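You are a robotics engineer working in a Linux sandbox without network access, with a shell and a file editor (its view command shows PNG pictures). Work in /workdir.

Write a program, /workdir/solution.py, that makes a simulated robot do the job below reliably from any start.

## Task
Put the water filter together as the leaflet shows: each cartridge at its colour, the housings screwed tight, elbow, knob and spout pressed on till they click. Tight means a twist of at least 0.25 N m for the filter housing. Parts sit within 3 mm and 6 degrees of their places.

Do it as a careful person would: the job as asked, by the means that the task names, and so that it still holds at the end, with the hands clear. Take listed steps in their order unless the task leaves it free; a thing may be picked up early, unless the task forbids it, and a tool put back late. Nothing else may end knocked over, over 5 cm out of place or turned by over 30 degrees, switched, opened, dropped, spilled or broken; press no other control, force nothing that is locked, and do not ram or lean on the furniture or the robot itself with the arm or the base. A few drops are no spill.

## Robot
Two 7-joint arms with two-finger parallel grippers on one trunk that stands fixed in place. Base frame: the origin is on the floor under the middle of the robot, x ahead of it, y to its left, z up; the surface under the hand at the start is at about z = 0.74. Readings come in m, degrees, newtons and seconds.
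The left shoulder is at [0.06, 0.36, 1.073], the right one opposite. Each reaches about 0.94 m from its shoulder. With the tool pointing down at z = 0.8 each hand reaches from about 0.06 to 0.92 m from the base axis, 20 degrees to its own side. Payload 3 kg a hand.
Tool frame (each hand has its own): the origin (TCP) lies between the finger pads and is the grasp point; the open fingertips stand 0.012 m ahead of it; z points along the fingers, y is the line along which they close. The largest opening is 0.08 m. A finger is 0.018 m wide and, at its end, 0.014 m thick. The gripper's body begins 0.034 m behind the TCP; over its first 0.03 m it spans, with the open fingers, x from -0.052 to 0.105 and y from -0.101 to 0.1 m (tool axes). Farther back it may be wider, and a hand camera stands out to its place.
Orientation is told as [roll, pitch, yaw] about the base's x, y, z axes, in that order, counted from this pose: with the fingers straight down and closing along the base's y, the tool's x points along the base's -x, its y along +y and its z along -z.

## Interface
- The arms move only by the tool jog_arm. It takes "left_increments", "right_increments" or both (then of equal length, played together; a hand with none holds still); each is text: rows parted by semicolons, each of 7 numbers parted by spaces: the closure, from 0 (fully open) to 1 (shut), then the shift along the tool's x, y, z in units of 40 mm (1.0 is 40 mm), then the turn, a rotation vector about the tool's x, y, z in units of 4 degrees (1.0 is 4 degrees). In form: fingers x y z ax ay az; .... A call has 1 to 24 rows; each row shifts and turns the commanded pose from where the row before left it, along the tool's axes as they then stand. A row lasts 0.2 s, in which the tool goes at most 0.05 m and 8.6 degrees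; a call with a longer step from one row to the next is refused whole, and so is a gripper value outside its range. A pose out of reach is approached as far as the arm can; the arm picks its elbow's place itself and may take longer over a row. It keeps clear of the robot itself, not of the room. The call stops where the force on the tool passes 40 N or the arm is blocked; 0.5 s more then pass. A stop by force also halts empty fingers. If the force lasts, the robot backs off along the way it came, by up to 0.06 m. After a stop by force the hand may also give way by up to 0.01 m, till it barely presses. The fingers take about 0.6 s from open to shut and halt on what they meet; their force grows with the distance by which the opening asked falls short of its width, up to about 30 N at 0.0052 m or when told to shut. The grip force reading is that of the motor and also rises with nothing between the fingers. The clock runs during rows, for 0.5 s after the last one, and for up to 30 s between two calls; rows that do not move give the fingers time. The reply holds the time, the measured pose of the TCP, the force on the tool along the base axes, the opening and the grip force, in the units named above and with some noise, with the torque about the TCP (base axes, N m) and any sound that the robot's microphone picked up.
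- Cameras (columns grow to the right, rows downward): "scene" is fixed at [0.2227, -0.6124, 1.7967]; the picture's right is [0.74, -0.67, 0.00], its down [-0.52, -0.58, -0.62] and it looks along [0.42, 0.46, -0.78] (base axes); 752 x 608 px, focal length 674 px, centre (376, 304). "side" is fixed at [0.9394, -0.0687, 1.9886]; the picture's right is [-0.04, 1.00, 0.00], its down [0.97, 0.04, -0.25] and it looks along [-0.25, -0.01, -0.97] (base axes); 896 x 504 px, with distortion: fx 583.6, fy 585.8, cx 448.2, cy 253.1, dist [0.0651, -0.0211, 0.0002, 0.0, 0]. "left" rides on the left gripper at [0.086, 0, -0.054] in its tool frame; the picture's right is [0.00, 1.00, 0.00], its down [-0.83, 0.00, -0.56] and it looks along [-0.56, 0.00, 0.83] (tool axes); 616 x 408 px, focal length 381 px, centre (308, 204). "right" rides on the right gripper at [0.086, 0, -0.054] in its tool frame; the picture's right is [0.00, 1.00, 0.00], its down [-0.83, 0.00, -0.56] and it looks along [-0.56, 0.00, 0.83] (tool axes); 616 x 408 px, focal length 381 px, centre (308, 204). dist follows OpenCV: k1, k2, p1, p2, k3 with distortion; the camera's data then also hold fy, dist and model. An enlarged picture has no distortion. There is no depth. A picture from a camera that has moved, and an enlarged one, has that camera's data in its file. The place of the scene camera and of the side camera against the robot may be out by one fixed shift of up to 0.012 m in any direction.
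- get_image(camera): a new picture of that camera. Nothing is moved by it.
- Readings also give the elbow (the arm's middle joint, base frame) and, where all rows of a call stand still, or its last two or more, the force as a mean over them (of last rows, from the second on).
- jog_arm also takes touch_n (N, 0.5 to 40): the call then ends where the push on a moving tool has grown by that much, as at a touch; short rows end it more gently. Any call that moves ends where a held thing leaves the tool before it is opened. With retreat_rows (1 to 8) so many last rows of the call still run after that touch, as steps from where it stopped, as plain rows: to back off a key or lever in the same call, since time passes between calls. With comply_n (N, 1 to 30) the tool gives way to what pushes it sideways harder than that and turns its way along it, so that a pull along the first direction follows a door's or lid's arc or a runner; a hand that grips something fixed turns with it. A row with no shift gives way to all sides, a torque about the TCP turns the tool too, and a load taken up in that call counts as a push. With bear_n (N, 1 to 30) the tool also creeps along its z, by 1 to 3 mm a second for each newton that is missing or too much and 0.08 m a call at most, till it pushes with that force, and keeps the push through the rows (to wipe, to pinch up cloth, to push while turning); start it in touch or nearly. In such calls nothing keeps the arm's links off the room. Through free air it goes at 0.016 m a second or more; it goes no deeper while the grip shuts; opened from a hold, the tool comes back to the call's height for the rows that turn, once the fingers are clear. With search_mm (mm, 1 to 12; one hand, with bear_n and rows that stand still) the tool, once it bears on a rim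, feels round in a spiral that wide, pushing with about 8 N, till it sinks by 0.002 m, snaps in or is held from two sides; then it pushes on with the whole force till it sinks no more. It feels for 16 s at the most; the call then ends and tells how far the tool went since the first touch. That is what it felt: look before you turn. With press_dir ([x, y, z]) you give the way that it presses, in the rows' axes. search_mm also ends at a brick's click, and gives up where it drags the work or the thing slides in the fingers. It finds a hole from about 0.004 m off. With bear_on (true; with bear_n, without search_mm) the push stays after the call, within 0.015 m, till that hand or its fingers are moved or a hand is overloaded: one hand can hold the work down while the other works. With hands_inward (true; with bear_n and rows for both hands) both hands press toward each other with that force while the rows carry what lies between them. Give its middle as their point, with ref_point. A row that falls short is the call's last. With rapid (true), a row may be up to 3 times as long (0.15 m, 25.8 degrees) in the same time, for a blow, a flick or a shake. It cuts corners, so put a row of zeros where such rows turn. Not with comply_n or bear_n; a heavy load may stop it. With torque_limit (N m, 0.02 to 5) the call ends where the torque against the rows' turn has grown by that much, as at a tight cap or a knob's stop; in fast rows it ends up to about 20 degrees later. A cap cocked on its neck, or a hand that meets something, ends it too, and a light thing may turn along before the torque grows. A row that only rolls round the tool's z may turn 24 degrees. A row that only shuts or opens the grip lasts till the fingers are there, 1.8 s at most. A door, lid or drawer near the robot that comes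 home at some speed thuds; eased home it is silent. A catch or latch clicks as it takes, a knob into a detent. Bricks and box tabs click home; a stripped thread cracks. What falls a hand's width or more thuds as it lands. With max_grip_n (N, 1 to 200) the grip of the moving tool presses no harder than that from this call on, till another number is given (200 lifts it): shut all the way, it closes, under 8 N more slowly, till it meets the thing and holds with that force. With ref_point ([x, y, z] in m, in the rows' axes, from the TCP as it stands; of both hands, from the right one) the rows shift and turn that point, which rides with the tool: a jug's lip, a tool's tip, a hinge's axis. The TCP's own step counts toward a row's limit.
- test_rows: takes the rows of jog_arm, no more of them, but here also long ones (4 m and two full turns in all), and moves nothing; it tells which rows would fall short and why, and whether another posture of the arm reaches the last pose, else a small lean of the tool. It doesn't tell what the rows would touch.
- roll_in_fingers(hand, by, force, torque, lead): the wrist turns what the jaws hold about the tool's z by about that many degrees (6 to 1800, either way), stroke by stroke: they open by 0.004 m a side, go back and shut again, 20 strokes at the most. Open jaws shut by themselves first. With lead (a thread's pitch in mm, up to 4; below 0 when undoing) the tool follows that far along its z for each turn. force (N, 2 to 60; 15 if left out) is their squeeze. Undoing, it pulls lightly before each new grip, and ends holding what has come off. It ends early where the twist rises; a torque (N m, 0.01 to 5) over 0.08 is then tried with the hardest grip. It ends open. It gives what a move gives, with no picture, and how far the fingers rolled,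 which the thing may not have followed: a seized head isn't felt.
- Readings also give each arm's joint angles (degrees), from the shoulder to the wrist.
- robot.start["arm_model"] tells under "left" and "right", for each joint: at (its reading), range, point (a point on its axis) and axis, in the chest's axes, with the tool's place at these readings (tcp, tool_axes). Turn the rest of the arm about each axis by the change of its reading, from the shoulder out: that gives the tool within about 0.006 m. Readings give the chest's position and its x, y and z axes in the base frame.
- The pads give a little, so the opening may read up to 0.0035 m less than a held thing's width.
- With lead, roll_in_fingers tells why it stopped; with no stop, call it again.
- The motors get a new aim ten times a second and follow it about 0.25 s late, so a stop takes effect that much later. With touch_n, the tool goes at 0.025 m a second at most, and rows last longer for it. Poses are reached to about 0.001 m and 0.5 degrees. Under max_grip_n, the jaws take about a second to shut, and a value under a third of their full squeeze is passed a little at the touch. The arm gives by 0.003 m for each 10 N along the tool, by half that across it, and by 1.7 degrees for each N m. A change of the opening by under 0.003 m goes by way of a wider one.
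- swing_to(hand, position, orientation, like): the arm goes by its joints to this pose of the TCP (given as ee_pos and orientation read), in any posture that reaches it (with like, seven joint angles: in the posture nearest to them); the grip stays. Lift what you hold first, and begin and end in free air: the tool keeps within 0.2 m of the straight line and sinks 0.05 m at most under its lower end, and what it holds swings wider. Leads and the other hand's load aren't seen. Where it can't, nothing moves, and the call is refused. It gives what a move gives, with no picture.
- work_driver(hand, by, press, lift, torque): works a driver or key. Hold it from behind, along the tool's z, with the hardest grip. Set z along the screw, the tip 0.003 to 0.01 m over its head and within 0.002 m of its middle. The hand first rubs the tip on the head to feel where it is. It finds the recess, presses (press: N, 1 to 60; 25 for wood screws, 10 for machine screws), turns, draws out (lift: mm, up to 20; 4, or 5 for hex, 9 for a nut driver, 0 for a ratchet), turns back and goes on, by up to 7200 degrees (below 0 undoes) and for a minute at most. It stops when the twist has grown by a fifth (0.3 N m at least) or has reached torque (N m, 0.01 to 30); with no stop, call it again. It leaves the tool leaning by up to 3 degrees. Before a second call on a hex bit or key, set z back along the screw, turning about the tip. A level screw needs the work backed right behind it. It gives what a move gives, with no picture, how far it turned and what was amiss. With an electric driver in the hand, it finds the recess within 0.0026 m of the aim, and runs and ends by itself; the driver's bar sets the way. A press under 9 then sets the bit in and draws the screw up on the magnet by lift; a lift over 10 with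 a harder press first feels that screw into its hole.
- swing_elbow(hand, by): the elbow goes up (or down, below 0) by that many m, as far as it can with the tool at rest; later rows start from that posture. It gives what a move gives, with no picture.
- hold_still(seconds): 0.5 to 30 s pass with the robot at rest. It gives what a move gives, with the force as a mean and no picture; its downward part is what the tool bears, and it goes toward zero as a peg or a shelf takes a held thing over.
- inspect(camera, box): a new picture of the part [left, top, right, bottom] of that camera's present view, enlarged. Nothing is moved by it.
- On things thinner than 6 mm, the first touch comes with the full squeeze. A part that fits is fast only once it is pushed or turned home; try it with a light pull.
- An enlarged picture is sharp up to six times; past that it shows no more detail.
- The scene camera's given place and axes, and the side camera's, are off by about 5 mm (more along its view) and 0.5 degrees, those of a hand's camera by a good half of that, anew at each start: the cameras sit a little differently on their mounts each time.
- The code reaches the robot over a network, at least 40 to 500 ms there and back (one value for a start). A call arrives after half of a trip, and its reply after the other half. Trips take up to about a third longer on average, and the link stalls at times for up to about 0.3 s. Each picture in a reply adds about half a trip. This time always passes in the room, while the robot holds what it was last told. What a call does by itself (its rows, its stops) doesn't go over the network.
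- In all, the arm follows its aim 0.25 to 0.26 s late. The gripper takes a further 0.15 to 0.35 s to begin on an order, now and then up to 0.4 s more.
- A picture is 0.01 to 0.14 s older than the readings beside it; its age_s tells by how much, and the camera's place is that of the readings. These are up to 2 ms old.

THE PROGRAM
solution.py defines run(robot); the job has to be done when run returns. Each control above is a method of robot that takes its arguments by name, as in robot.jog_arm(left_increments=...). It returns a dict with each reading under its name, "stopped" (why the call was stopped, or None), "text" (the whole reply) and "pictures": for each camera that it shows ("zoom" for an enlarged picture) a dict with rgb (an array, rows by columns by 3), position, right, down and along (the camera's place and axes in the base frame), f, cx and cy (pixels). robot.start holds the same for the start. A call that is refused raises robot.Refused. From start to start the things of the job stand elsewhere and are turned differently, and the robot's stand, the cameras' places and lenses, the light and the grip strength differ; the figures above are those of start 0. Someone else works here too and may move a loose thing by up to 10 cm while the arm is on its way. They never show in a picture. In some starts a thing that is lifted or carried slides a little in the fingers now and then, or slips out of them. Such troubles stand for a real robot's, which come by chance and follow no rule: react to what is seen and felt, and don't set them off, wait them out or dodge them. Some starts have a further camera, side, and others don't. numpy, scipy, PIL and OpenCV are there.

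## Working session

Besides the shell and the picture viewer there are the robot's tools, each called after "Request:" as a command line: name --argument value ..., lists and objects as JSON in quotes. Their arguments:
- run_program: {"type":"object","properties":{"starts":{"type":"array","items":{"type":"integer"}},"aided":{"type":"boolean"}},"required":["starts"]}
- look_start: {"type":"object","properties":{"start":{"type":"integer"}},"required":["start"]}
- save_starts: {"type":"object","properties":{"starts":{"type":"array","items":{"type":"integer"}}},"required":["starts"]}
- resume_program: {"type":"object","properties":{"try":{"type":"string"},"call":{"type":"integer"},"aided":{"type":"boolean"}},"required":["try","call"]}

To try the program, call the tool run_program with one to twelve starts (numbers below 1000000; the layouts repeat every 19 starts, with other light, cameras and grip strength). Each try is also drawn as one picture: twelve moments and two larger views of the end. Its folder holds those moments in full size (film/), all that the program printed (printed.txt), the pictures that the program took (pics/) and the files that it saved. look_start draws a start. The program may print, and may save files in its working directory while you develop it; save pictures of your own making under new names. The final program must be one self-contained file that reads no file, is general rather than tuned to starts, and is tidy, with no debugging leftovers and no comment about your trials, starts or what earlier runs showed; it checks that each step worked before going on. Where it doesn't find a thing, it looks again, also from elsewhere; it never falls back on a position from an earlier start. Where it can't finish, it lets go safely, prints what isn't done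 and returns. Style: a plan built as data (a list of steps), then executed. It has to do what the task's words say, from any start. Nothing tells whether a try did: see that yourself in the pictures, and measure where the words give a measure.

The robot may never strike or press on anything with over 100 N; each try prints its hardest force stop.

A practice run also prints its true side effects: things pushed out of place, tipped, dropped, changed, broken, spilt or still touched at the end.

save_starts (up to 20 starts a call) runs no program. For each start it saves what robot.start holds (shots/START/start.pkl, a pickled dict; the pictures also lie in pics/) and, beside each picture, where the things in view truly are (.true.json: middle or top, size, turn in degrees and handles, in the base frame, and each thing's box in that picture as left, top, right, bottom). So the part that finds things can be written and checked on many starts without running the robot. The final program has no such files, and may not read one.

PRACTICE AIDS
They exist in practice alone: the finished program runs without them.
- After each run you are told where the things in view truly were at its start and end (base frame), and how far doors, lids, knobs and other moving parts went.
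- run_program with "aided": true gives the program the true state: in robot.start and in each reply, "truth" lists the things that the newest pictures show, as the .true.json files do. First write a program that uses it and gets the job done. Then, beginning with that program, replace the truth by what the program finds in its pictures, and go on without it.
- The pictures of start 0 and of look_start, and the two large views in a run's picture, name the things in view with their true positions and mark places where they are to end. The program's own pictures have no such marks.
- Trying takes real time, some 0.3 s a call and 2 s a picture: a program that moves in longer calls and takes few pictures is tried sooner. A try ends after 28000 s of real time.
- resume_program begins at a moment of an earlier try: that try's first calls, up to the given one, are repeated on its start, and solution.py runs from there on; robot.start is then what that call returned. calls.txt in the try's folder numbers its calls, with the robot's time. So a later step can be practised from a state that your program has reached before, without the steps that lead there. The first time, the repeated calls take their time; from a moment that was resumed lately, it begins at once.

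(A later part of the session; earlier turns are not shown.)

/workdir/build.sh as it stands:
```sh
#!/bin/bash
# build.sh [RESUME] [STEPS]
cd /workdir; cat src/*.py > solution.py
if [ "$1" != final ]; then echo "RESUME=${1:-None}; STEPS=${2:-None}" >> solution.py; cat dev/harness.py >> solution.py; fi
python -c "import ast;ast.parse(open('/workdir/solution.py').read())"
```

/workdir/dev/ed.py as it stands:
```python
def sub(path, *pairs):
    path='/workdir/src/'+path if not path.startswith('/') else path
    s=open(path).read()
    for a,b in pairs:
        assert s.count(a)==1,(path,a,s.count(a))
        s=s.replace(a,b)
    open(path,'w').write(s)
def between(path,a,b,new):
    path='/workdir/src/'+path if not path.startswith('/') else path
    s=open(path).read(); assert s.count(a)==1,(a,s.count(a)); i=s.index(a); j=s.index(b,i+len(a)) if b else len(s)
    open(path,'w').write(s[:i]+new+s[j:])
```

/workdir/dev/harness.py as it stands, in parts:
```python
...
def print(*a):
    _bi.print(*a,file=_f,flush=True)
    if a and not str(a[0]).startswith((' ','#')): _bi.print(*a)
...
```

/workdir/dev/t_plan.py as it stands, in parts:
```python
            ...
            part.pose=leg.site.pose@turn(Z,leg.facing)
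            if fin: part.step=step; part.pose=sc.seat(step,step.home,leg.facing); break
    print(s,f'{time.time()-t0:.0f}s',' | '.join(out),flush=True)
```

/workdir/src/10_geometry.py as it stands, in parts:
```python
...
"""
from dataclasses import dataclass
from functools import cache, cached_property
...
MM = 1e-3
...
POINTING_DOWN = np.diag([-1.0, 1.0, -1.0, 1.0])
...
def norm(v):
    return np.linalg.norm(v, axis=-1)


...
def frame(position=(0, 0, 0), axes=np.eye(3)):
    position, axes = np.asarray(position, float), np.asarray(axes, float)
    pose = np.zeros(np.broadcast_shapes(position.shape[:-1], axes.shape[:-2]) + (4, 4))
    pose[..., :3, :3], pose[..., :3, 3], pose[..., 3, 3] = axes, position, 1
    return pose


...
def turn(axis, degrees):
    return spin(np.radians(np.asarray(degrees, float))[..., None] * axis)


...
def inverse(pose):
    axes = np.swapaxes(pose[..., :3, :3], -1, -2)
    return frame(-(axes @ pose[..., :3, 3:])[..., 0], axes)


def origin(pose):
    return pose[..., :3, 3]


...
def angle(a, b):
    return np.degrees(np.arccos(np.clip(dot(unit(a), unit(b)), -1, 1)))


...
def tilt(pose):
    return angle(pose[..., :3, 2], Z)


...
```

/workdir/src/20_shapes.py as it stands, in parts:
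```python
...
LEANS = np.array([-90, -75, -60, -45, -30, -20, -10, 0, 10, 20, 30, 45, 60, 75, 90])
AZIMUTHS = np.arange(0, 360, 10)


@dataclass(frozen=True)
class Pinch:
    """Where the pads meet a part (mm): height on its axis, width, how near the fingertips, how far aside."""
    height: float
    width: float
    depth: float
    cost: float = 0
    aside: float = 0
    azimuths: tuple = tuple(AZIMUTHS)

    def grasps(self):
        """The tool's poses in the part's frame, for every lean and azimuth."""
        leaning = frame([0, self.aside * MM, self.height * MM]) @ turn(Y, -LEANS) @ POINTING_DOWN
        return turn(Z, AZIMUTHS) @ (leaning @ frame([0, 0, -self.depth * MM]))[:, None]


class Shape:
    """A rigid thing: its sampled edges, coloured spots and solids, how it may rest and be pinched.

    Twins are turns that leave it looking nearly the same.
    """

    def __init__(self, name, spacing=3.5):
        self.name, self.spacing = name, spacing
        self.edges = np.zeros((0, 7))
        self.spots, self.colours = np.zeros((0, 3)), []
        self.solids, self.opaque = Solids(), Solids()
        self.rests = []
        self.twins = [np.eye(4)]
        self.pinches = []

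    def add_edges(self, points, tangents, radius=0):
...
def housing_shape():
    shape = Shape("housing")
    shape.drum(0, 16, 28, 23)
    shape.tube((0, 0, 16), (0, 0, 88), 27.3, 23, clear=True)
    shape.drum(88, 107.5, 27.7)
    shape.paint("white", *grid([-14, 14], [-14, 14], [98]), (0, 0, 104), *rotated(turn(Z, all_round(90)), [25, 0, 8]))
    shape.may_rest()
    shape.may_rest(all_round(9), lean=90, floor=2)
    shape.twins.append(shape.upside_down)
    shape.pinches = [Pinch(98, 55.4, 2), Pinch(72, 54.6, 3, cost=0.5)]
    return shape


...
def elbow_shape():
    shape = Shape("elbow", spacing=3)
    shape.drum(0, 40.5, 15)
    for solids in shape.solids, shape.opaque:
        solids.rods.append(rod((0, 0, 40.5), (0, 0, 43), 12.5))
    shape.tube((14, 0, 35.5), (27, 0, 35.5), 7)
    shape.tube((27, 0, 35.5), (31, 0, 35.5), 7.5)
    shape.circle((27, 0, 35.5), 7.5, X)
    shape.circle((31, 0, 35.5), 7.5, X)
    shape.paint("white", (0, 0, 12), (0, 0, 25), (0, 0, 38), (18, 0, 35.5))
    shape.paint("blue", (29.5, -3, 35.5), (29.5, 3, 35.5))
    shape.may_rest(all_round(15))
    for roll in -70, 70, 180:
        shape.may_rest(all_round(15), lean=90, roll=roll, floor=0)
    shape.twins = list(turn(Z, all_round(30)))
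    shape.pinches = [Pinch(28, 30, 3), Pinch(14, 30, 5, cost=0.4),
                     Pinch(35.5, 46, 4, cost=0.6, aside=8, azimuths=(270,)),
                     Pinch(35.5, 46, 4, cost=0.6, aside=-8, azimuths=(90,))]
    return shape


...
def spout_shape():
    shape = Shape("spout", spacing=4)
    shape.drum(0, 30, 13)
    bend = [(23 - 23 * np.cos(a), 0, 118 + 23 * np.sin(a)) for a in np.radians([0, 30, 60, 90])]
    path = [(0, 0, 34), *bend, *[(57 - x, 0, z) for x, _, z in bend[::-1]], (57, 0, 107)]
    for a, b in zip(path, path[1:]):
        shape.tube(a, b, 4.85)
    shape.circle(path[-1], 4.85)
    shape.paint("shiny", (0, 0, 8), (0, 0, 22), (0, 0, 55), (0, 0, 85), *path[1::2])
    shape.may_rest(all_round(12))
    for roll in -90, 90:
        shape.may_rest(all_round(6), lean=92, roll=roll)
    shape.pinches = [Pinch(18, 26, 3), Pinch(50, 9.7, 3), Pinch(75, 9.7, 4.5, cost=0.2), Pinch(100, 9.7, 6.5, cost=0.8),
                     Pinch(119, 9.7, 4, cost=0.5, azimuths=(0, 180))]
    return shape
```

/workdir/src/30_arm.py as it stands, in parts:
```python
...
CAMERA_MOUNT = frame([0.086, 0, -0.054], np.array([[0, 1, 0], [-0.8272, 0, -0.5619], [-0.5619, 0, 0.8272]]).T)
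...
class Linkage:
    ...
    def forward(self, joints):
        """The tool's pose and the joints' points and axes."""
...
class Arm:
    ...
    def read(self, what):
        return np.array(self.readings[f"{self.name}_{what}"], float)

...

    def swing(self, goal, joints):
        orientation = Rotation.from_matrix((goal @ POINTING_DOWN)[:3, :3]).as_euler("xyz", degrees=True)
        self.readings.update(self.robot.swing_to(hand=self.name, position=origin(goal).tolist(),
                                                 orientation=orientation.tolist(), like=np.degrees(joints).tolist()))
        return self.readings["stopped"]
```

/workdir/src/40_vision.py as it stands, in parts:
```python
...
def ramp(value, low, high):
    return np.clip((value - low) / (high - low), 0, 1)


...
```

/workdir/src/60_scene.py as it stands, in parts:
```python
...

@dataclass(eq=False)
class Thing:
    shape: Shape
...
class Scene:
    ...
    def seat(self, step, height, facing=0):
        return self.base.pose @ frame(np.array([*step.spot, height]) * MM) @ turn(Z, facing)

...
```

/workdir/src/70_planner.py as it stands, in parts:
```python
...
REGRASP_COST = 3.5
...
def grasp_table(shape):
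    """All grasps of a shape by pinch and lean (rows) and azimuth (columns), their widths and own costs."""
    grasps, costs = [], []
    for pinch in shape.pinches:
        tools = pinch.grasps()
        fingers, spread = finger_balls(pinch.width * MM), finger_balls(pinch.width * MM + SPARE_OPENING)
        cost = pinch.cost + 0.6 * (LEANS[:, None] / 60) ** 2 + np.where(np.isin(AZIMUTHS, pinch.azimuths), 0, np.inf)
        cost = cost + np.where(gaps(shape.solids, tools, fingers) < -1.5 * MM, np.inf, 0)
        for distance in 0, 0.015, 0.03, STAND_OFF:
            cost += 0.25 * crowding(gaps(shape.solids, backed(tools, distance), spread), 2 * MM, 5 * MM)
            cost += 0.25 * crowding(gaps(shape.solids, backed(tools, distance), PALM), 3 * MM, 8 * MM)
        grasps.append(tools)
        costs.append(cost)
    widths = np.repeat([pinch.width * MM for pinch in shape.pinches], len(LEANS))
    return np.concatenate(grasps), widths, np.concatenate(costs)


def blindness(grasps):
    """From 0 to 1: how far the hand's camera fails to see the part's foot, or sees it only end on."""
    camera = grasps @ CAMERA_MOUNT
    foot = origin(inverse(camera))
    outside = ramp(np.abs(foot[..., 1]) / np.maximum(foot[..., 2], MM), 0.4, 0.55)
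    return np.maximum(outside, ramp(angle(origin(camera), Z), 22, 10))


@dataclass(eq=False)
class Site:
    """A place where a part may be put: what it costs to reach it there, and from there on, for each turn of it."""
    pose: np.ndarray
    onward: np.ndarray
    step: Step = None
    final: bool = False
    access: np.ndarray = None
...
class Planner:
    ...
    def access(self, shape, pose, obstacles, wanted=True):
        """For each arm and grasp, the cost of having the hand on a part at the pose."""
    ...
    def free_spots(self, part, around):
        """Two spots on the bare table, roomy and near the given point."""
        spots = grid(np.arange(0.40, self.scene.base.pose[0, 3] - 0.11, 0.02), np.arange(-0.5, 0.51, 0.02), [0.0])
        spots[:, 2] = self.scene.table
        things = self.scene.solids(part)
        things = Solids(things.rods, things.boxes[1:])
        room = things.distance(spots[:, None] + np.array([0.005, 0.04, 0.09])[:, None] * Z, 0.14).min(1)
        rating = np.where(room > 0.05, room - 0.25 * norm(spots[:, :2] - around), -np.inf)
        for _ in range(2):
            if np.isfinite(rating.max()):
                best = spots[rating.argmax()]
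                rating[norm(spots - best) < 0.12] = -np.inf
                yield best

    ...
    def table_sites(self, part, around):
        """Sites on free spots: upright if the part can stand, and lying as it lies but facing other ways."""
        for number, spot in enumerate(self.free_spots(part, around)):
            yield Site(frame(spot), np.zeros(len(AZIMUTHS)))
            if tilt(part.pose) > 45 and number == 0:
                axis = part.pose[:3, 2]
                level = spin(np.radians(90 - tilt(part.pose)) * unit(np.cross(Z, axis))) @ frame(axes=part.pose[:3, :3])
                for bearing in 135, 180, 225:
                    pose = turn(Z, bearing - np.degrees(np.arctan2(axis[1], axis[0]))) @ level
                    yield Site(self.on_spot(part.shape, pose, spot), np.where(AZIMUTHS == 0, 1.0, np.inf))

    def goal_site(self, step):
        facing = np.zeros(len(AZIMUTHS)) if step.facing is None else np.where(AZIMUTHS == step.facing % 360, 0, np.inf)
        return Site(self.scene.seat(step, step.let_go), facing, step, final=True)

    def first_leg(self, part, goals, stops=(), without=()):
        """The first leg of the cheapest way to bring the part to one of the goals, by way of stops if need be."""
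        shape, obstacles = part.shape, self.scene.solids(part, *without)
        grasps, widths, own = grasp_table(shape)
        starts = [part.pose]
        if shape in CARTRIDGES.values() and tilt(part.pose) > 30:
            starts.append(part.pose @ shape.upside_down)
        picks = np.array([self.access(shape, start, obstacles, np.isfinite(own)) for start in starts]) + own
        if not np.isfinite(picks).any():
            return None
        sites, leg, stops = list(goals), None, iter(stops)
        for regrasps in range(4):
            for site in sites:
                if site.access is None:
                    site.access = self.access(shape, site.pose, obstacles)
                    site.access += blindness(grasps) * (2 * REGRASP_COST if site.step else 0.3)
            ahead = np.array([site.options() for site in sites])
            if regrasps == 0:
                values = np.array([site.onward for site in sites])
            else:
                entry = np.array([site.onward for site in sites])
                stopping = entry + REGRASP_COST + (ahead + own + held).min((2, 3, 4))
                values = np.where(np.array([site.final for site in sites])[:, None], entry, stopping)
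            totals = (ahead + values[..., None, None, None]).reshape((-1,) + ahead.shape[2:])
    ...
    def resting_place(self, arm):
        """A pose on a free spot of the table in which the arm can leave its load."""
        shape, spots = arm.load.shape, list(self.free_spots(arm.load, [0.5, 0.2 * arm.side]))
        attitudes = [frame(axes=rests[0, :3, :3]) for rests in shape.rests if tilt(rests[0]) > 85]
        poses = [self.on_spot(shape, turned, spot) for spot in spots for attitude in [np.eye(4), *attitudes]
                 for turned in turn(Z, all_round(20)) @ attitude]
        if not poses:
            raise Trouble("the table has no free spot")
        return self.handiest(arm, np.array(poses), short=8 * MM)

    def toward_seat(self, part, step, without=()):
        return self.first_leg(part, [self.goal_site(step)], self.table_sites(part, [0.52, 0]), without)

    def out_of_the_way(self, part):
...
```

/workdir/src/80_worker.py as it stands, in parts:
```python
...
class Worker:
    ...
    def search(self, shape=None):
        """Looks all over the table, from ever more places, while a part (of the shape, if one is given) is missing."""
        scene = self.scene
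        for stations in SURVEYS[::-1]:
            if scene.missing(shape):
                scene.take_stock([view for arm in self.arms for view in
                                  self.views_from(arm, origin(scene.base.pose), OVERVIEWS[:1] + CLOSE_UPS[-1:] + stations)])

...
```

View /workdir/view/top.png

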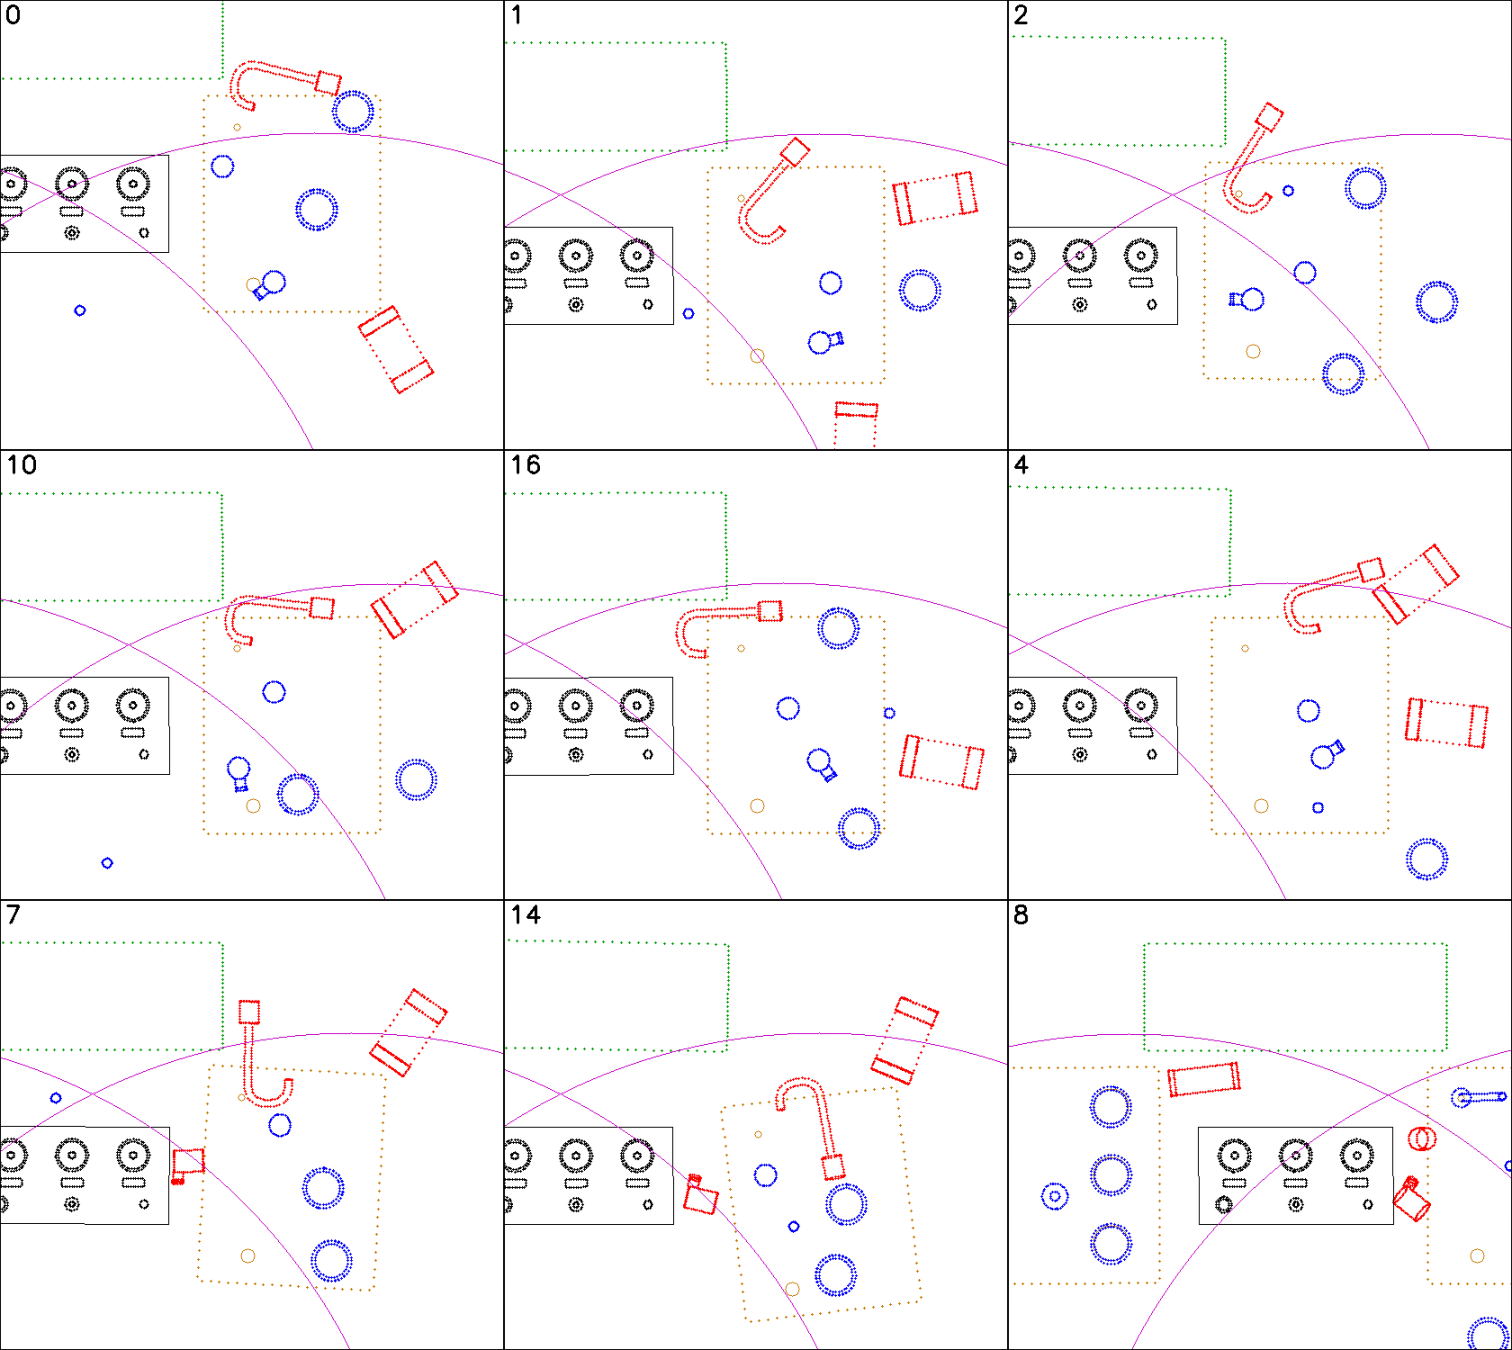

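```bash
cd /workdir; cat dev/ed.py; dev/ln 019_start6 90 99 | cut -c1-170; cat > /tmp/p4.py <<'E'
import sys; sys.path.insert(0,'/workdir/dev')
from ed import *
sub('10_geometry','from dataclasses import dataclass','from dataclasses import dataclass, field, replace')
between('20_shapes','@dataclass(frozen=True)\nclass Pinch','class Shape:','''@dataclass
class Pinch:
    """Where the pads meet a part (mm): the height on the place's axis, the width, and how near the fingertips."""
    height: float
    width: float
    depth: float
    cost: float = 0
    place: np.ndarray = field(default_factory=frame)
    azimuths: tuple = tuple(AZIMUTHS)
    leans: tuple = tuple(LEANS)

    def grasps(self):
        """The tool's poses in the part's frame, for every lean and azimuth."""
        leaning = self.place @ frame(self.height * MM * Z) @ turn(Y, -LEANS) @ POINTING_DOWN
        return turn(Z, AZIMUTHS) @ (leaning @ frame(-self.depth * MM * Z))[:, None]


def end_to_end(length, depth):
    """The pinches of a drum by its two flat ends."""
    return [Pinch(0, length, depth, cost=1.5, place=frame(length / 2 * MM * Z) @ turn(X, way), leans=(0,))
            for way in (-90, 90)]


''')
sub('20_shapes','        self.pinches = []\n','        self.pinches, self.stands = [], True\n')
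sub('20_shapes','''    shape.pinches = [Pinch(98, 55.4, 2), Pinch(72, 54.6, 3, cost=0.5)]''','''    shape.pinches = [Pinch(98, 55.4, 2), Pinch(72, 54.6, 3, cost=0.5),
                     Pinch(99, 56, 2, cost=0.8, place=shape.upside_down, leans=STEEP),
                     Pinch(65, 54.6, 3, cost=0.8, place=shape.upside_down, leans=STEEP)]''')
sub('20_shapes','AZIMUTHS = np.arange(0, 360, 10)','STEEP = tuple(LEANS[np.abs(LEANS) >= 45])\nAZIMUTHS = np.arange(0, 360, 10)')
sub('20_shapes','''                     Pinch(35.5, 46, 4, cost=0.6, aside=8, azimuths=(270,)),
                     Pinch(35.5, 46, 4, cost=0.6, aside=-8, azimuths=(90,))]''','''                     *[Pinch(35.5, 46, 4, cost=0.6, place=frame(8 * MM * X) @ turn(Z, way), azimuths=(0,))
                       for way in (-90, 90)], *end_to_end(43, 8)]''')
sub('20_shapes','''    shape.pinches = [Pinch(18, 26, 3), Pinch(50, 9.7, 3), Pinch(75, 9.7, 4.5, cost=0.2), Pinch(100, 9.7, 6.5, cost=0.8),
                     Pinch(119, 9.7, 4, cost=0.5, azimuths=(0, 180))]''','''    shape.pinches = [Pinch(19, 26, 3), Pinch(50, 9.7, 3, cost=0.3), Pinch(75, 9.7, 4.5, cost=0.6),
                     Pinch(100, 9.7, 6.5, cost=1.5), Pinch(119, 9.7, 4, cost=0.5, azimuths=(0, 180)), *end_to_end(30, 19)]
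    shape.stands = False''')
sub('70_planner','''        cost = pinch.cost + 0.6 * (LEANS[:, None] / 60) ** 2 + np.where(np.isin(AZIMUTHS, pinch.azimuths), 0, np.inf)
''','''        allowed = np.isin(LEANS, pinch.leans)[:, None] & np.isin(AZIMUTHS, pinch.azimuths)
        cost = np.where(allowed, pinch.cost + 0.6 * (LEANS[:, None] / 60) ** 2, np.inf)
''')
between('70_planner','def blindness(grasps):','@dataclass(eq=False)\nclass Site','''def blindness(grasps):
    """From 0 to 1: how far the hand's camera fails to see the upright part's foot, or sees it only end on."""
    camera = grasps @ CAMERA_MOUNT
    foot = origin(inverse(camera))
    outside = ramp(np.abs(foot[..., 1]) / np.maximum(foot[..., 2], MM), 0.4, 0.55)
    return np.maximum(outside, ramp(angle(origin(camera), Z), 22, 10))


def aiming_cost(grasps):
    """High where the camera would look away from the seat, or where an unseen foot hangs far from the fingers."""
    looking_up = ramp(angle((grasps @ CAMERA_MOUNT)[..., :3, 2], -Z), 66, 76)
    return 9 * np.maximum(looking_up, blindness(grasps) * np.interp(grasps[..., 2, 3], [0.025, 0.06], [0.25, 1]))


''')
sub('70_planner','site.access += blindness(grasps) * (2 * REGRASP_COST if site.step else 0.3)','site.access += aiming_cost(grasps) if site.step else 0.3 * blindness(grasps)')
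sub('70_planner','''            yield Site(frame(spot), np.zeros(len(AZIMUTHS)))
''','''            if part.shape.stands:
                yield Site(frame(spot), np.zeros(len(AZIMUTHS)))
''')
sub('70_planner','''        return self.first_leg(part, [self.goal_site(step)], self.table_sites(part, [0.52, 0]), without)
''','''        """A part that cannot stand may stop on its own seat, facing any way and not pushed home."""
        stops = self.table_sites(part, [0.52, 0])
        if not part.shape.stands and tilt(part.pose) > 30:
            perch = replace(step, let_go=step.rim - 11, finish="lay")
            stops = [Site(self.scene.seat(perch, perch.let_go), np.zeros(len(AZIMUTHS)), perch), *stops]
        return self.first_leg(part, [self.goal_site(step)], stops, without)
''')
sub('70_planner','''[np.eye(4), *attitudes]''','''[np.eye(4)] * shape.stands + attitudes''')
sub('70_planner','np.arange(0.40, self.scene','np.arange(0.42, self.scene')
between('30_arm','    def swing(self, goal, joints):',None,'''    def swing(self, goal, joints, splits=2):
        """Goes to the goal by the joints; in halves, if the robot finds the way too wide."""
        orientation = Rotation.from_matrix((goal @ POINTING_DOWN)[:3, :3]).as_euler("xyz", degrees=True)
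        try:
            self.readings.update(self.robot.swing_to(hand=self.name, position=origin(goal).tolist(),
                                                     orientation=orientation.tolist(), like=np.degrees(joints).tolist()))
        except self.robot.Refused:
            if not splits:
                raise
            halfway = (self.joints + joints) / 2
            return (self.swing(self.linkage.forward(halfway)[0], halfway, splits - 1)
                    or self.swing(goal, joints, splits - 1))
        return self.readings["stopped"]
''')
E
python /tmp/p4.py; tail -18 src/30_arm.py | head -5
```

```text
def sub(path, *pairs):
    path='/workdir/src/'+path if not path.startswith('/') else path
    s=open(path).read()
    for a,b in pairs:
        assert s.count(a)==1,(path,a,s.count(a))
        s=s.replace(a,b)
    open(path,'w').write(s)
def between(path,a,b,new):
    path='/workdir/src/'+path if not path.startswith('/') else path
    s=open(path).read(); assert s.count(a)==1,(a,s.count(a)); i=s.index(a); j=s.index(b,i+len(a)) if b else len(s)
    open(path,'w').write(s[:i]+new+s[j:])
# load spout dtool [0.4 0.3 0.2] [-0.3 0.6 0.8] sup 0.80 err [-0.3 0.8 -1.1] tilt 0.9/0 hd -91/-91.0
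# base True [-0.4 0.1 0. ] 0.01 sup 0.85 err [-0.6 2.6 18.1] tilt 0.0/0 hd 0/-90.0
 91 t150 r (1,1.00) {touch_n: 4} [677.2 -121.5 941.4] [-0.3,0.1,90.1] F [0.1,0.2,-1.1] M [-0.03,0.01,0.0] w 0.0092 
 92 t151 r (1,1.00) {touch_n: 4} [677.7 -121.6 936.7] [0.2,-0.2,90.1] F [-0.5,0.7,-0.5] M [0.0,-0.01,0.01] w 0.0092 
 93 t152 r (1,1.00) {touch_n: 4} [677.7 -122. 931.6] [-0.1,-0.6,90.1] F [0.5,-1.5,-1.2] M [-0.01,0.0,0.0] w 0.0092 
 94 t153 r (1,1.00) {touch_n: 4} [677.8 -121.7 926.3] [-0.1,-0.6,90.1] F [-0.7,0.2,-1.3] M [0.05,-0.02,-0.02] w 0.0092 
 95 t154 r (1,1.00) {touch_n: 4} [677.7 -121.7 923.8] [0.2,-0.2,90.6] F [-0.5,-1.1,-0.6] M [0.0,-0.02,-0.02] w 0.0092 
 96 t154 r (2,1.00) {touch_n: 3} [676.8 -122. 917.5] [0.2,-0.2,90.6] F [0.4,0.4,-0.6] M [0.02,0.02,0.03] w 0.0092 
 97 t156 r (2,1.00) {touch_n: 4} [677. -121.6 899.1] [0.2,0.0,90.6] F [-0.2,0.0,0.2] M [-0.14,-0.01,0.01] w 0.0092 [heard: snap,"r2 TOUCH
 98 t157 r (1,0.73) [677. -121.6 899.1] [0.2,0.0,90.6] F [-0.13,-0.26,-0.09] M [0.0,0.02,0.01] w 0.0216 
 99 t159 r (4,0.73) [677.5 -122.2 943.8] [0.2,0.0,90.6] F [-0.1,-0.1,-0.4] M [0.01,0.0,-0.01] w 0.0216 
            level = about(now, spin(gain * turn_vector(goal @ inverse(self.tool)))) @ self.tool
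            stopped = self.go(moved(level, ahead / left + gain * (error - ahead)), **options)
            if stopped:
                return stopped
        return NoneTraceback (most recent call last):
  File "/tmp/p4.py", line 3, in <module>
    sub('10_geometry','from dataclasses import dataclass','from dataclasses import dataclass, field, replace')
    ~~~^^^^^^^^^^^^^^^^^^^^^^^^^^^^^^^^^^^^^^^^^^^^^^^^^^^^^^^^^^^^^^^^^^^^^^^^^^^^^^^^^^^^^^^^^^^^^^^^^^^^^^^
  File "/workdir/dev/ed.py", line 3, in sub
    s=open(path).read()
      ~~~~^^^^^^
FileNotFoundError: [Errno 2] No such file or directory: '/workdir/src/10_geometry'
```

```bash
cd /workdir; cat > dev/ed.py <<'E'
def _p(path): return path if path.startswith('/') else '/workdir/src/'+path.replace('.py','')+'.py'
def sub(path, *pairs):
    path=_p(path); s=open(path).read()
    if isinstance(pairs[0],str): pairs=[pairs]
    for a,b in pairs:
        assert s.count(a)==1,(path,a,s.count(a))
        s=s.replace(a,b)
    open(path,'w').write(s)
def between(path,a,b,new):
    path=_p(path); s=open(path).read(); assert s.count(a)==1,(a,s.count(a)); i=s.index(a); j=s.index(b,i+len(a)) if b else len(s)
    open(path,'w').write(s[:i]+new+s[j:])
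E
python /tmp/p4.py; cd dev; sed -i 's/if fin: part.step=step/if leg.site.step and not fin: part.pose=sc.seat(step,step.home+2,leg.facing)\n            if fin: part.step=step/' t_plan.py
cat > plan_all.sh <<'E'
#!/bin/bash
cd /workdir/dev; export OMP_NUM_THREADS=1
A=${1:-"0 1 2 3 4 5 6 7 8 9"}; B=${2:-"10 11 12 13 14 15 16 17 18"}
python t_plan.py $A > /tmp/plan_a.txt 2>&1 & python t_plan.py $B > /tmp/plan_b.txt 2>&1; wait
cat /tmp/plan_a.txt /tmp/plan_b.txt | python -c "
import sys,re
for l in sys.stdin:
    p=l.strip().split(' | '); h=p[0].split(' ',2); p[0]=h[-1]
    print(*h[:2],' | '.join(x for x in p if '>' in x or not re.search(r' c[01]\.\d$',x)))"
E
chmod +x plan_all.sh; ./plan_all.sh
```

```text
0 13s hou:r p0 a30 t60 r-149/100 c3.3 | spo>lie:r p5 a-90 t36 r167/-45 c14.8 | spo>seat:r p0 a-75 t15 r45/-90 c7.9
1 23s whi>stand:l p0 a45 t23 r-85/140 c4.1 | hou>stand:l p0 a45 t46 r-179/140 c5.0 | hou>stand:r p0 a75 t18 r-79/-130 c6.4 | spo>lie:r p6 a-90 t4 r49/90 c14.6 | spo>seat:r p0 a-75 t15 r-0/-90 c8.2
2 13s spo>lie:r p5 a-90 t41 r-123/-45 c15.9 | spo>seat:r p0 a-75 t15 r45/-90 c8.2
3 13s blu>stand:l p0 a60 t30 r-83/140 c5.3 | hou>stand:r p1 a-90 t20 r130/100 c7.0 | spo>seat:r p0 a-75 t21 r-173/-90 c7.4
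4 20s hou>stand:r p0 a75 t19 r-98/-130 c6.5 | hou>lie:r p3 a-75 t17 r-54/134 c8.7 | hou:r p0 a30 t60 r135/170 c2.3 | spo>lie:r p6 a-90 t24 r16/135 c15.0 | spo>seat:r p0 a-75 t16 r44/-90 c8.3
5 16s spo>lie:r p3 a-75 t19 r23/-0 c16.5 | spo>seat:r p0 a-75 t15 r-0/-90 c8.0
6 16s hou>stand:r p0 a75 t16 r-78/-150 c6.2 | spo>lie:r p6 a-90 t13 r173/90 c14.0 | spo>seat:r p0 a-75 t15 r0/-90 c7.6
7 26s bla>stand:l p0 a-90 t0 r-103/-80 c5.4 | elb>lie:r p1 a90 t3 r91/180 c6.2 | hou>lie:r p2 a-75 t17 r-36/134 c8.8 | hou:r p0 a30 t60 r135/150 c2.4 | str>stand:l p0 a0 t0 r160/-130 c6.7 | elb:l p1 a-75 t15 r-0/-170 c5.5 | spo>seat:r p1 a-75 t14 r-2/-90 c14.4
8 20s white cartridge:FAIL | elbow:FAIL
9 18s hou>stand:l p0 a45 t46 r171/150 c4.8 | hou>stand:r p0 a60 t31 r-105/150 c4.9 | str>stand:r p0 a-20 t20 r120/50 c5.9 | kno:r p0 a20 t20 r30/-0 c2.1
10 17s whi>stand:l p0 a-75 t15 r4/-30 c5.6 | bla>stand:l p0 a-75 t15 r85/-30 c5.6 | hou>stand:r p0 a-90 t10 r124/80 c5.5 | spo>lie:r p6 a-90 t4 r-7/90 c14.7 | spo>seat:r p0 a-75 t15 r-1/-90 c8.3
11 14s str>stand:r p0 a-30 t30 r-140/30 c2.1 | spo>lie:r p6 a-90 t15 r-103/90 c14.5 | spo>seat:r p0 a-75 t16 r1/-90 c8.0
12 20s hou>stand:r p0 a-90 t10 r11/50 c5.5 | spo>seat:r p0 a-75 t18 r6/-90 c7.3
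13 13s str>stand:l p0 a10 t10 r150/150 c2.3 | hou:l p0 a30 t60 r-169/-160 c2.7 | housing:MISSING | spo>seat:r p0 a-75 t19 r120/-90 c7.5
14 18s bla>stand:l p0 a-75 t16 r-179/-80 c4.9 | hou>lie:r p3 a-75 t17 r-24/134 c8.7 | hou:r p0 a30 t60 r135/160 c2.4 | elbow:FAIL | spo>seat:r p0 a-75 t20 r-170/-120 c9.0
15 15s bla>stand:l p0 a-75 t15 r-174/-30 c4.8 | hou>stand:r p1 a-90 t10 r88/100 c6.5 | spout:MISSING
16 16s hou>stand:r p0 a75 t18 r-102/160 c6.4 | kno:r p0 a20 t20 r165/0 c2.0 | spo>lie:r p6 a-90 t4 r2/90 c14.2 | spo>seat:r p0 a-75 t15 r-0/-90 c7.7
17 16s hou>stand:r p0 a75 t18 r-77/150 c7.1 | str:r p1 a-45 t45 r-150/170 c7.0 | spo>seat:r p0 a-75 t19 r174/-90 c7.3
18 26s bla:l p0 a30 t33 r-69/-120 c2.1 | hou>lie:r p2 a60 t29 r109/45 c8.7 | hou:l p0 a30 t60 r-135/10 c2.4 | elb>lie:r p1 a90 t4 r111/180 c12.4 | elb:r p1 a-75 t16 r-1/-170 c5.8 | spo>lie:r p0 a60 t29 r-180/135 c14.5 | spo>seat:r p0 a-75 t15 r-45/-90 c7.8
```

```bash
cd /workdir; python - <<'E'
import sys; sys.path.insert(0,'dev')
from ed import *
sub('70_planner','''        """A part that cannot stand may stop on its own seat, facing any way and not pushed home."""''','''        """A lying part that has to face a certain way may stop on its own seat, facing another and not pushed home."""''')
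sub('70_planner','if not part.shape.stands and tilt(part.pose) > 30:','if step.facing is not None and tilt(part.pose) > 30:')
sub('70_planner','let_go=step.rim - 11,','let_go=step.home + 9,')
E
grep -h "slipped\|left the tool" runs/017_start*/log.txt | cut -c1-60 | head -30; grep -n -B12 "slipped" runs/017_start6/log.txt | grep -v "get_image\|inspect" | sed -E "s/ +/ /g; s/jog_a //; s/\[ /[/g; s/, /,/g; s/'//g" | cut -c1-150 | head -50
```

```text
   236 t347 jog_a l (3, '1.00') {'touch_n': 15} [637.2 437.3
blue cartridge at its colour: the blue cartridge slipped out
   304 t458 jog_a r (22, '1.00')  [623.  -20.8 971.2] [42.6,
blue cartridge at its colour: the blue cartridge slipped out
   963 t1310 jog_a r (23, '1.00')  [ 505.4 -102.4 1134.4] [0
spout clicked onto its post: the spout slipped out
spout clicked onto its post: the spout slipped out
spout clicked onto its post: the spout slipped out
setting it aside: the spout slipped out
   475 t668 jog_a r (17, '1.00')  [ 505.7 -100.9 1134.2] [0.
housing screwed tight over the blue cartridge: the housing s
housing screwed tight over the blue cartridge: the housing s
   566 t821 jog_a r (10, '1.00')  [ 752.  -119.7  922.2] [-0
housing screwed tight over the blue cartridge: the housing s
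601- 466 t648 r (1,0.15) {touch_n: 8} [746.3 -583.1 776.9] [11.0,29.7,-72.2] F [-1.0,0.0,0.4] M [0.02,-0.01,0.0] w 0.067 
602- 467 t650 r (1,0.15) {touch_n: 8} [746.2 -580.7 772.7] [11.1,29.7,-72.2] F [-0.4,0.1,-0.5] M [-0.03,-0.01,-0.04] w 0.067 
603- 468 t651 r (1,0.15) {touch_n: 8} [747.2 -579.8 770.1] [11.9,29.6,-71.8] F [-0.3,0.0,0.3] M [-0.02,0.02,0.0] w 0.067 
604- 469 t653 r (1,1.00) {max_grip_n: 200} [746.7 -579.6 769.7] [11.9,29.6,-71.8] F [0.07,-0.24,-0.16] M [0.02,-0.01,0.03] w 0.0551 
605- 470 t655 r (3,1.00) {touch_n: 15} [746.7 -578.4 799.6] [11.6,29.8,-72.0] F [1.1,-0.2,-1.6] M [-0.02,0.01,-0.03] w 0.0551 
606- 471 t656 r (5,1.00) [748.1 -577.3 993.9] [11.5,29.7,-72.2] F [-0.5,-0.1,-1.3] M [0.0,0.02,0.0] w 0.0551 
607- 472 t662 r (24,1.00) [744.6 -107.6 994. ] [0.1,-60.2,110.2] F [-0.3,0.7,-1.2] M [0.0,-0.02,0.01] w 0.0551 
608- 473 t662 r (1,1.00) [747.1 -107.4 995. ] [-0.5,-59.8,111.2] F [0.0,0.8,-1.0] M [0.03,0.02,-0.01] w 0.0551 
610-# load housing dtool [-1.4 0.8 0. ] [-0. -0.7 0.3] sup 0.72 err [0.3 -2.2 0.2] tilt 0.5/0 hd 101/-35.0
611-# base False [0. 0. 0.] 0.52 sup 0.00 err [-0. 1.8 18. ] tilt 0.1/0 hd 1/-90.0
612- 475 t668 r (17,1.00) [505.7 -100.9 1134.2] [0.0,1.2,0.0] F [0.3,-0.7,-0.1] M [0.0,0.0,0.0] w 0.0001 [heard: thud,stopped in row 17 (right hand): 
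613:housing screwed tight over the blue cartridge: the housing slipped out
--
669- 524 t749 r (3,0.00) [469.7 -114.5 909.4] [-0.2,-31.1,-139.6] F [0.6,0.4,-0.1] M [0.02,0.02,-0.04] w 0.08 
670- 525 t752 r (11,0.00) [466.8 -114.5 806.3] [-0.2,-31.2,-139.1] F [0.02,0.32,0.08] M [0.02,-0.01,0.0] w 0.08 
672-# watch housing [373.9 -193.6 768.3] err [-1.3 0.4 0.8] tilt 89.5/90 hd 41/131.0
673- 527 t753 r (3,0.15) [464.5 -116.7 806.6] [0.2,-29.5,-139.3] F [-0.07,0.15,-0.2] M [0.0,-0.01,0.0] w 0.0671 
674- 528 t755 r (1,0.15) {touch_n: 8} [453.3 -126.2 781.2] [0.2,-29.6,-139.8] F [0.0,0.5,0.7] M [-0.02,-0.02,0.03] w 0.0671 
675- 529 t756 r (1,0.15) {touch_n: 8} [451.5 -126.6 776.3] [0.2,-29.6,-139.8] F [0.5,0.4,-0.2] M [0.01,0.02,0.0] w 0.0671 
676- 530 t756 r (1,0.15) {touch_n: 8} [449.9 -127.6 774.3] [-0.3,-29.3,-139.1] F [-0.4,-0.7,0.2] M [-0.02,-0.04,0.02] w 0.0671 
677- 531 t757 r (1,0.15) {touch_n: 8} [449.5 -129.3 770.3] [-0.3,-29.4,-139.2] F [-0.3,-0.8,0.6] M [-0.01,0.0,0.03] w 0.0671 
678- 532 t759 r (1,1.00) {max_grip_n: 200} [449.5 -129.2 770.3] [-0.3,-29.4,-139.2] F [0.05,0.22,-0.03] M [-0.01,0.01,-0.01] w 0.055 
679- 533 t762 r (3,1.00) {touch_n: 15} [451.6 -128.1 806.8] [-0.2,-29.1,-139.2] F [2.1,1.0,4.3] M [-0.02,-0.02,0.03] w 0.0002 ["stopped in row 3 (righ
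680:housing screwed tight over the blue cartridge: the housing slipped out
--
706- 557 t801 r (1,0.15) {touch_n: 8} [439.2 -131.3 770.1] [11.5,-29.4,-123.3] F [0.7,-0.8,-0.2] M [0.0,-0.01,-0.01] w 0.0675 
707- 558 t802 r (1,1.00) {max_grip_n: 200} [439.2 -131.3 770.1] [11.5,-29.5,-123.3] F [0.07,0.07,0.07] M [-0.01,0.03,0.02] w 0.0553 
708- 559 t805 r (3,1.00) {touch_n: 15} [438.9 -131.2 799.9] [11.5,-29.2,-123.3] F [0.1,0.7,-0.5] M [0.01,-0.05,0.0] w 0.0535 
709- 560 t806 r (5,1.00) [438.5 -131. 995.5] [11.5,-29.2,-123.3] F [0.2,-0.1,-1.6] M [0.03,-0.04,0.0] w 0.0535 
710- 561 t812 r (24,1.00) [619.9 -117.4 994.3] [23.0,-9.2,57.3] F [-0.6,-0.4,-0.5] M [-0.04,-0.03,0.03] w 0.0536 
711- 562 t816 r (18,1.00) [746.7 -108.4 994.4] [0.1,60.1,-69.7] F [-0.3,-0.9,-1.7] M [0.05,-0.04,0.02] w 0.0536 
713-# load housing dtool [-3.7 0. -6.9] [0. -12.9 0. ] sup 0.67 err [4.6 -9.3 -1.7] tilt 12.4/0 hd 120/-137.0
714-# base True [-1. 0.7 -0. ] 0.83 sup 0.76 err [-1. 2.5 18. ] tilt 0.1/0 hd 1/-90.0
715- 564 t818 r (1,1.00) [746.6 -107.9 999.9] [0.2,60.0,-69.5] F [-0.4,0.1,-0.8] M [-0.01,0.02,0.0] w 0.0534 
716- 565 t819 r (3,1.00) [750.4 -120.6 1002. ] [-1.0,72.6,-70.1] F [0.1,-0.7,-1.5] M [0.0,0.0,0.0] w 0.0534 
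717- 566 t821 r (10,1.00) [752. -119.7 922.2] [-0.6,72.9,-69.5] F [0.6,0.4,-0.1] M [-0.01,0.05,0.03] w 0.0 [stopped in row 9 (right hand): the held th
718:housing screwed tight over the blue cartridge: the housing slipped out
```

```bash
cd /workdir; python - <<'E'
import sys; sys.path.insert(0,'dev')
from ed import *
sub('70_planner','''        picks = np.array([self.access(shape, start, obstacles, np.isfinite(own)) for start in starts]) + own
''','''        picks = own + np.array([self.access(shape, start, obstacles, np.isfinite(own))
                                + 30 * np.maximum(norm((origin(start @ grasps) - part.middle)[..., :2]) - 0.015, 0)
                                for start in starts])
''')
E
dev/plan_all.sh; sed -i 's/^LIMIT=[0-9]*; TROUBLES=[0-9]*/LIMIT=1200; TROUBLES=4/' dev/harness.py; ./build.sh None "[10,11,12]"
```

```text
0 15s hou:r p0 a30 t60 r-149/100 c4.2 | spo>lie:r p5 a-90 t36 r167/-45 c16.1 | spo>seat:r p0 a-75 t15 r45/-90 c9.2
1 28s whi>stand:l p0 a45 t23 r-85/140 c4.5 | hou>stand:l p0 a45 t46 r-179/140 c5.9 | hou>stand:r p1 a-90 t0 r100/90 c6.6 | spo>lie:r p6 a-90 t4 r49/90 c16.0 | spo>seat:r p0 a-75 t15 r-0/-90 c9.5
2 16s spo>lie:r p5 a-90 t41 r-123/-45 c17.2 | spo>seat:r p0 a-75 t15 r45/-90 c9.5
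3 18s blu>stand:l p1 a-75 t15 r-83/-60 c5.6 | hou>stand:r p1 a-90 t20 r130/100 c7.1 | spo>seat:r p0 a-75 t21 r-173/-90 c8.7
4 25s hou>stand:r p1 a-90 t1 r84/90 c6.6 | hou>lie:r p3 a-75 t17 r-54/134 c8.7 | hou:r p0 a30 t60 r135/170 c3.3 | spo>lie:r p6 a-90 t24 r16/135 c16.3 | spo>seat:r p0 a-75 t16 r44/-90 c9.6
5 16s spo>lie:r p3 a-75 t19 r23/-0 c17.3 | spo>seat:r p0 a-75 t15 r-0/-90 c9.3
6 16s hou>stand:r p1 a-90 t10 r102/70 c6.4 | spo>lie:r p6 a-90 t13 r173/90 c15.4 | spo>seat:r p0 a-75 t15 r0/-90 c8.9
7 20s bla>stand:l p1 a-75 t15 r-103/-60 c5.5 | elb>lie:r p1 a90 t3 r91/180 c6.2 | hou>lie:r p3 a-75 t17 r-36/134 c8.8 | hou:r p0 a30 t60 r135/150 c3.4 | str>stand:l p0 a0 t0 r160/-130 c6.7 | elb:l p1 a-75 t15 r-0/-170 c5.5 | spo>seat:r p1 a-75 t14 r-2/-90 c14.8
8 15s white cartridge:FAIL | elb>lie:r p1 a90 t13 r51/135 c18.4 | elb>seat:l p1 a-75 t19 r-43/80 c11.0 | elb:l p0 a30 t30 r20/-80 c3.2
9 14s hou>stand:l p1 a-75 t16 r-5/-50 c5.7 | hou>stand:r p1 a-75 t18 r76/110 c5.7 | str>stand:r p0 a-20 t20 r120/50 c5.9 | kno:r p0 a20 t20 r30/-0 c2.1
10 25s whi>stand:l p1 a-75 t15 r4/-90 c5.9 | bla>stand:l p1 a-75 t15 r-95/-90 c5.6 | hou>stand:r p1 a-75 t25 r127/80 c6.1 | spo>lie:r p6 a-90 t4 r-7/90 c16.1 | spo>seat:r p0 a-75 t15 r-1/-90 c9.6
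11 13s str>stand:r p0 a-30 t30 r-140/30 c2.1 | spo>seat:r p1 a-90 t7 r167/-90 c15.3
12 14s hou>stand:r p1 a-75 t15 r11/40 c6.3 | spo>seat:r p0 a-75 t18 r6/-90 c8.6
13 13s str>stand:l p0 a10 t10 r150/150 c2.3 | hou:l p0 a30 t60 r-169/-160 c3.6 | housing:MISSING | spo>seat:r p0 a-75 t19 r120/-90 c8.8
14 26s bla>stand:l p0 a-75 t16 r-179/-80 c5.3 | hou>lie:r p3 a-75 t17 r-24/134 c8.7 | hou:r p0 a30 t60 r135/160 c3.3 | elb>lie:r p1 a90 t4 r76/-180 c15.9 | elb>seat:l p1 a-75 t16 r1/80 c9.4 | spo>seat:r p0 a-75 t20 r-170/-90 c8.5
15 14s bla>stand:l p0 a-75 t15 r-174/-30 c5.3 | hou>stand:r p1 a-90 t10 r88/100 c6.6 | spout:MISSING
16 20s hou>stand:r p1 a-90 t0 r79/80 c6.5 | kno:r p0 a20 t20 r165/0 c2.0 | spo>lie:r p6 a-90 t4 r2/90 c15.5 | spo>seat:r p0 a-75 t15 r-0/-90 c9.0
17 13s hou>stand:r p1 a-90 t20 r105/110 c7.9 | str:r p1 a-45 t45 r-150/170 c7.0 | spo>seat:r p0 a-75 t19 r174/-90 c8.6
18 20s bla:l p0 a30 t33 r-69/-120 c2.5 | hou>lie:r p3 a-75 t18 r-73/-136 c8.7 | hou:l p0 a30 t60 r-135/10 c3.4 | elb>lie:r p1 a90 t4 r111/180 c12.4 | elb:r p1 a-75 t16 r-1/-170 c5.8 | spo>lie:r p0 a60 t29 r-180/135 c15.8 | spo>seat:r p0 a-75 t15 r-45/-90 c9.1
```

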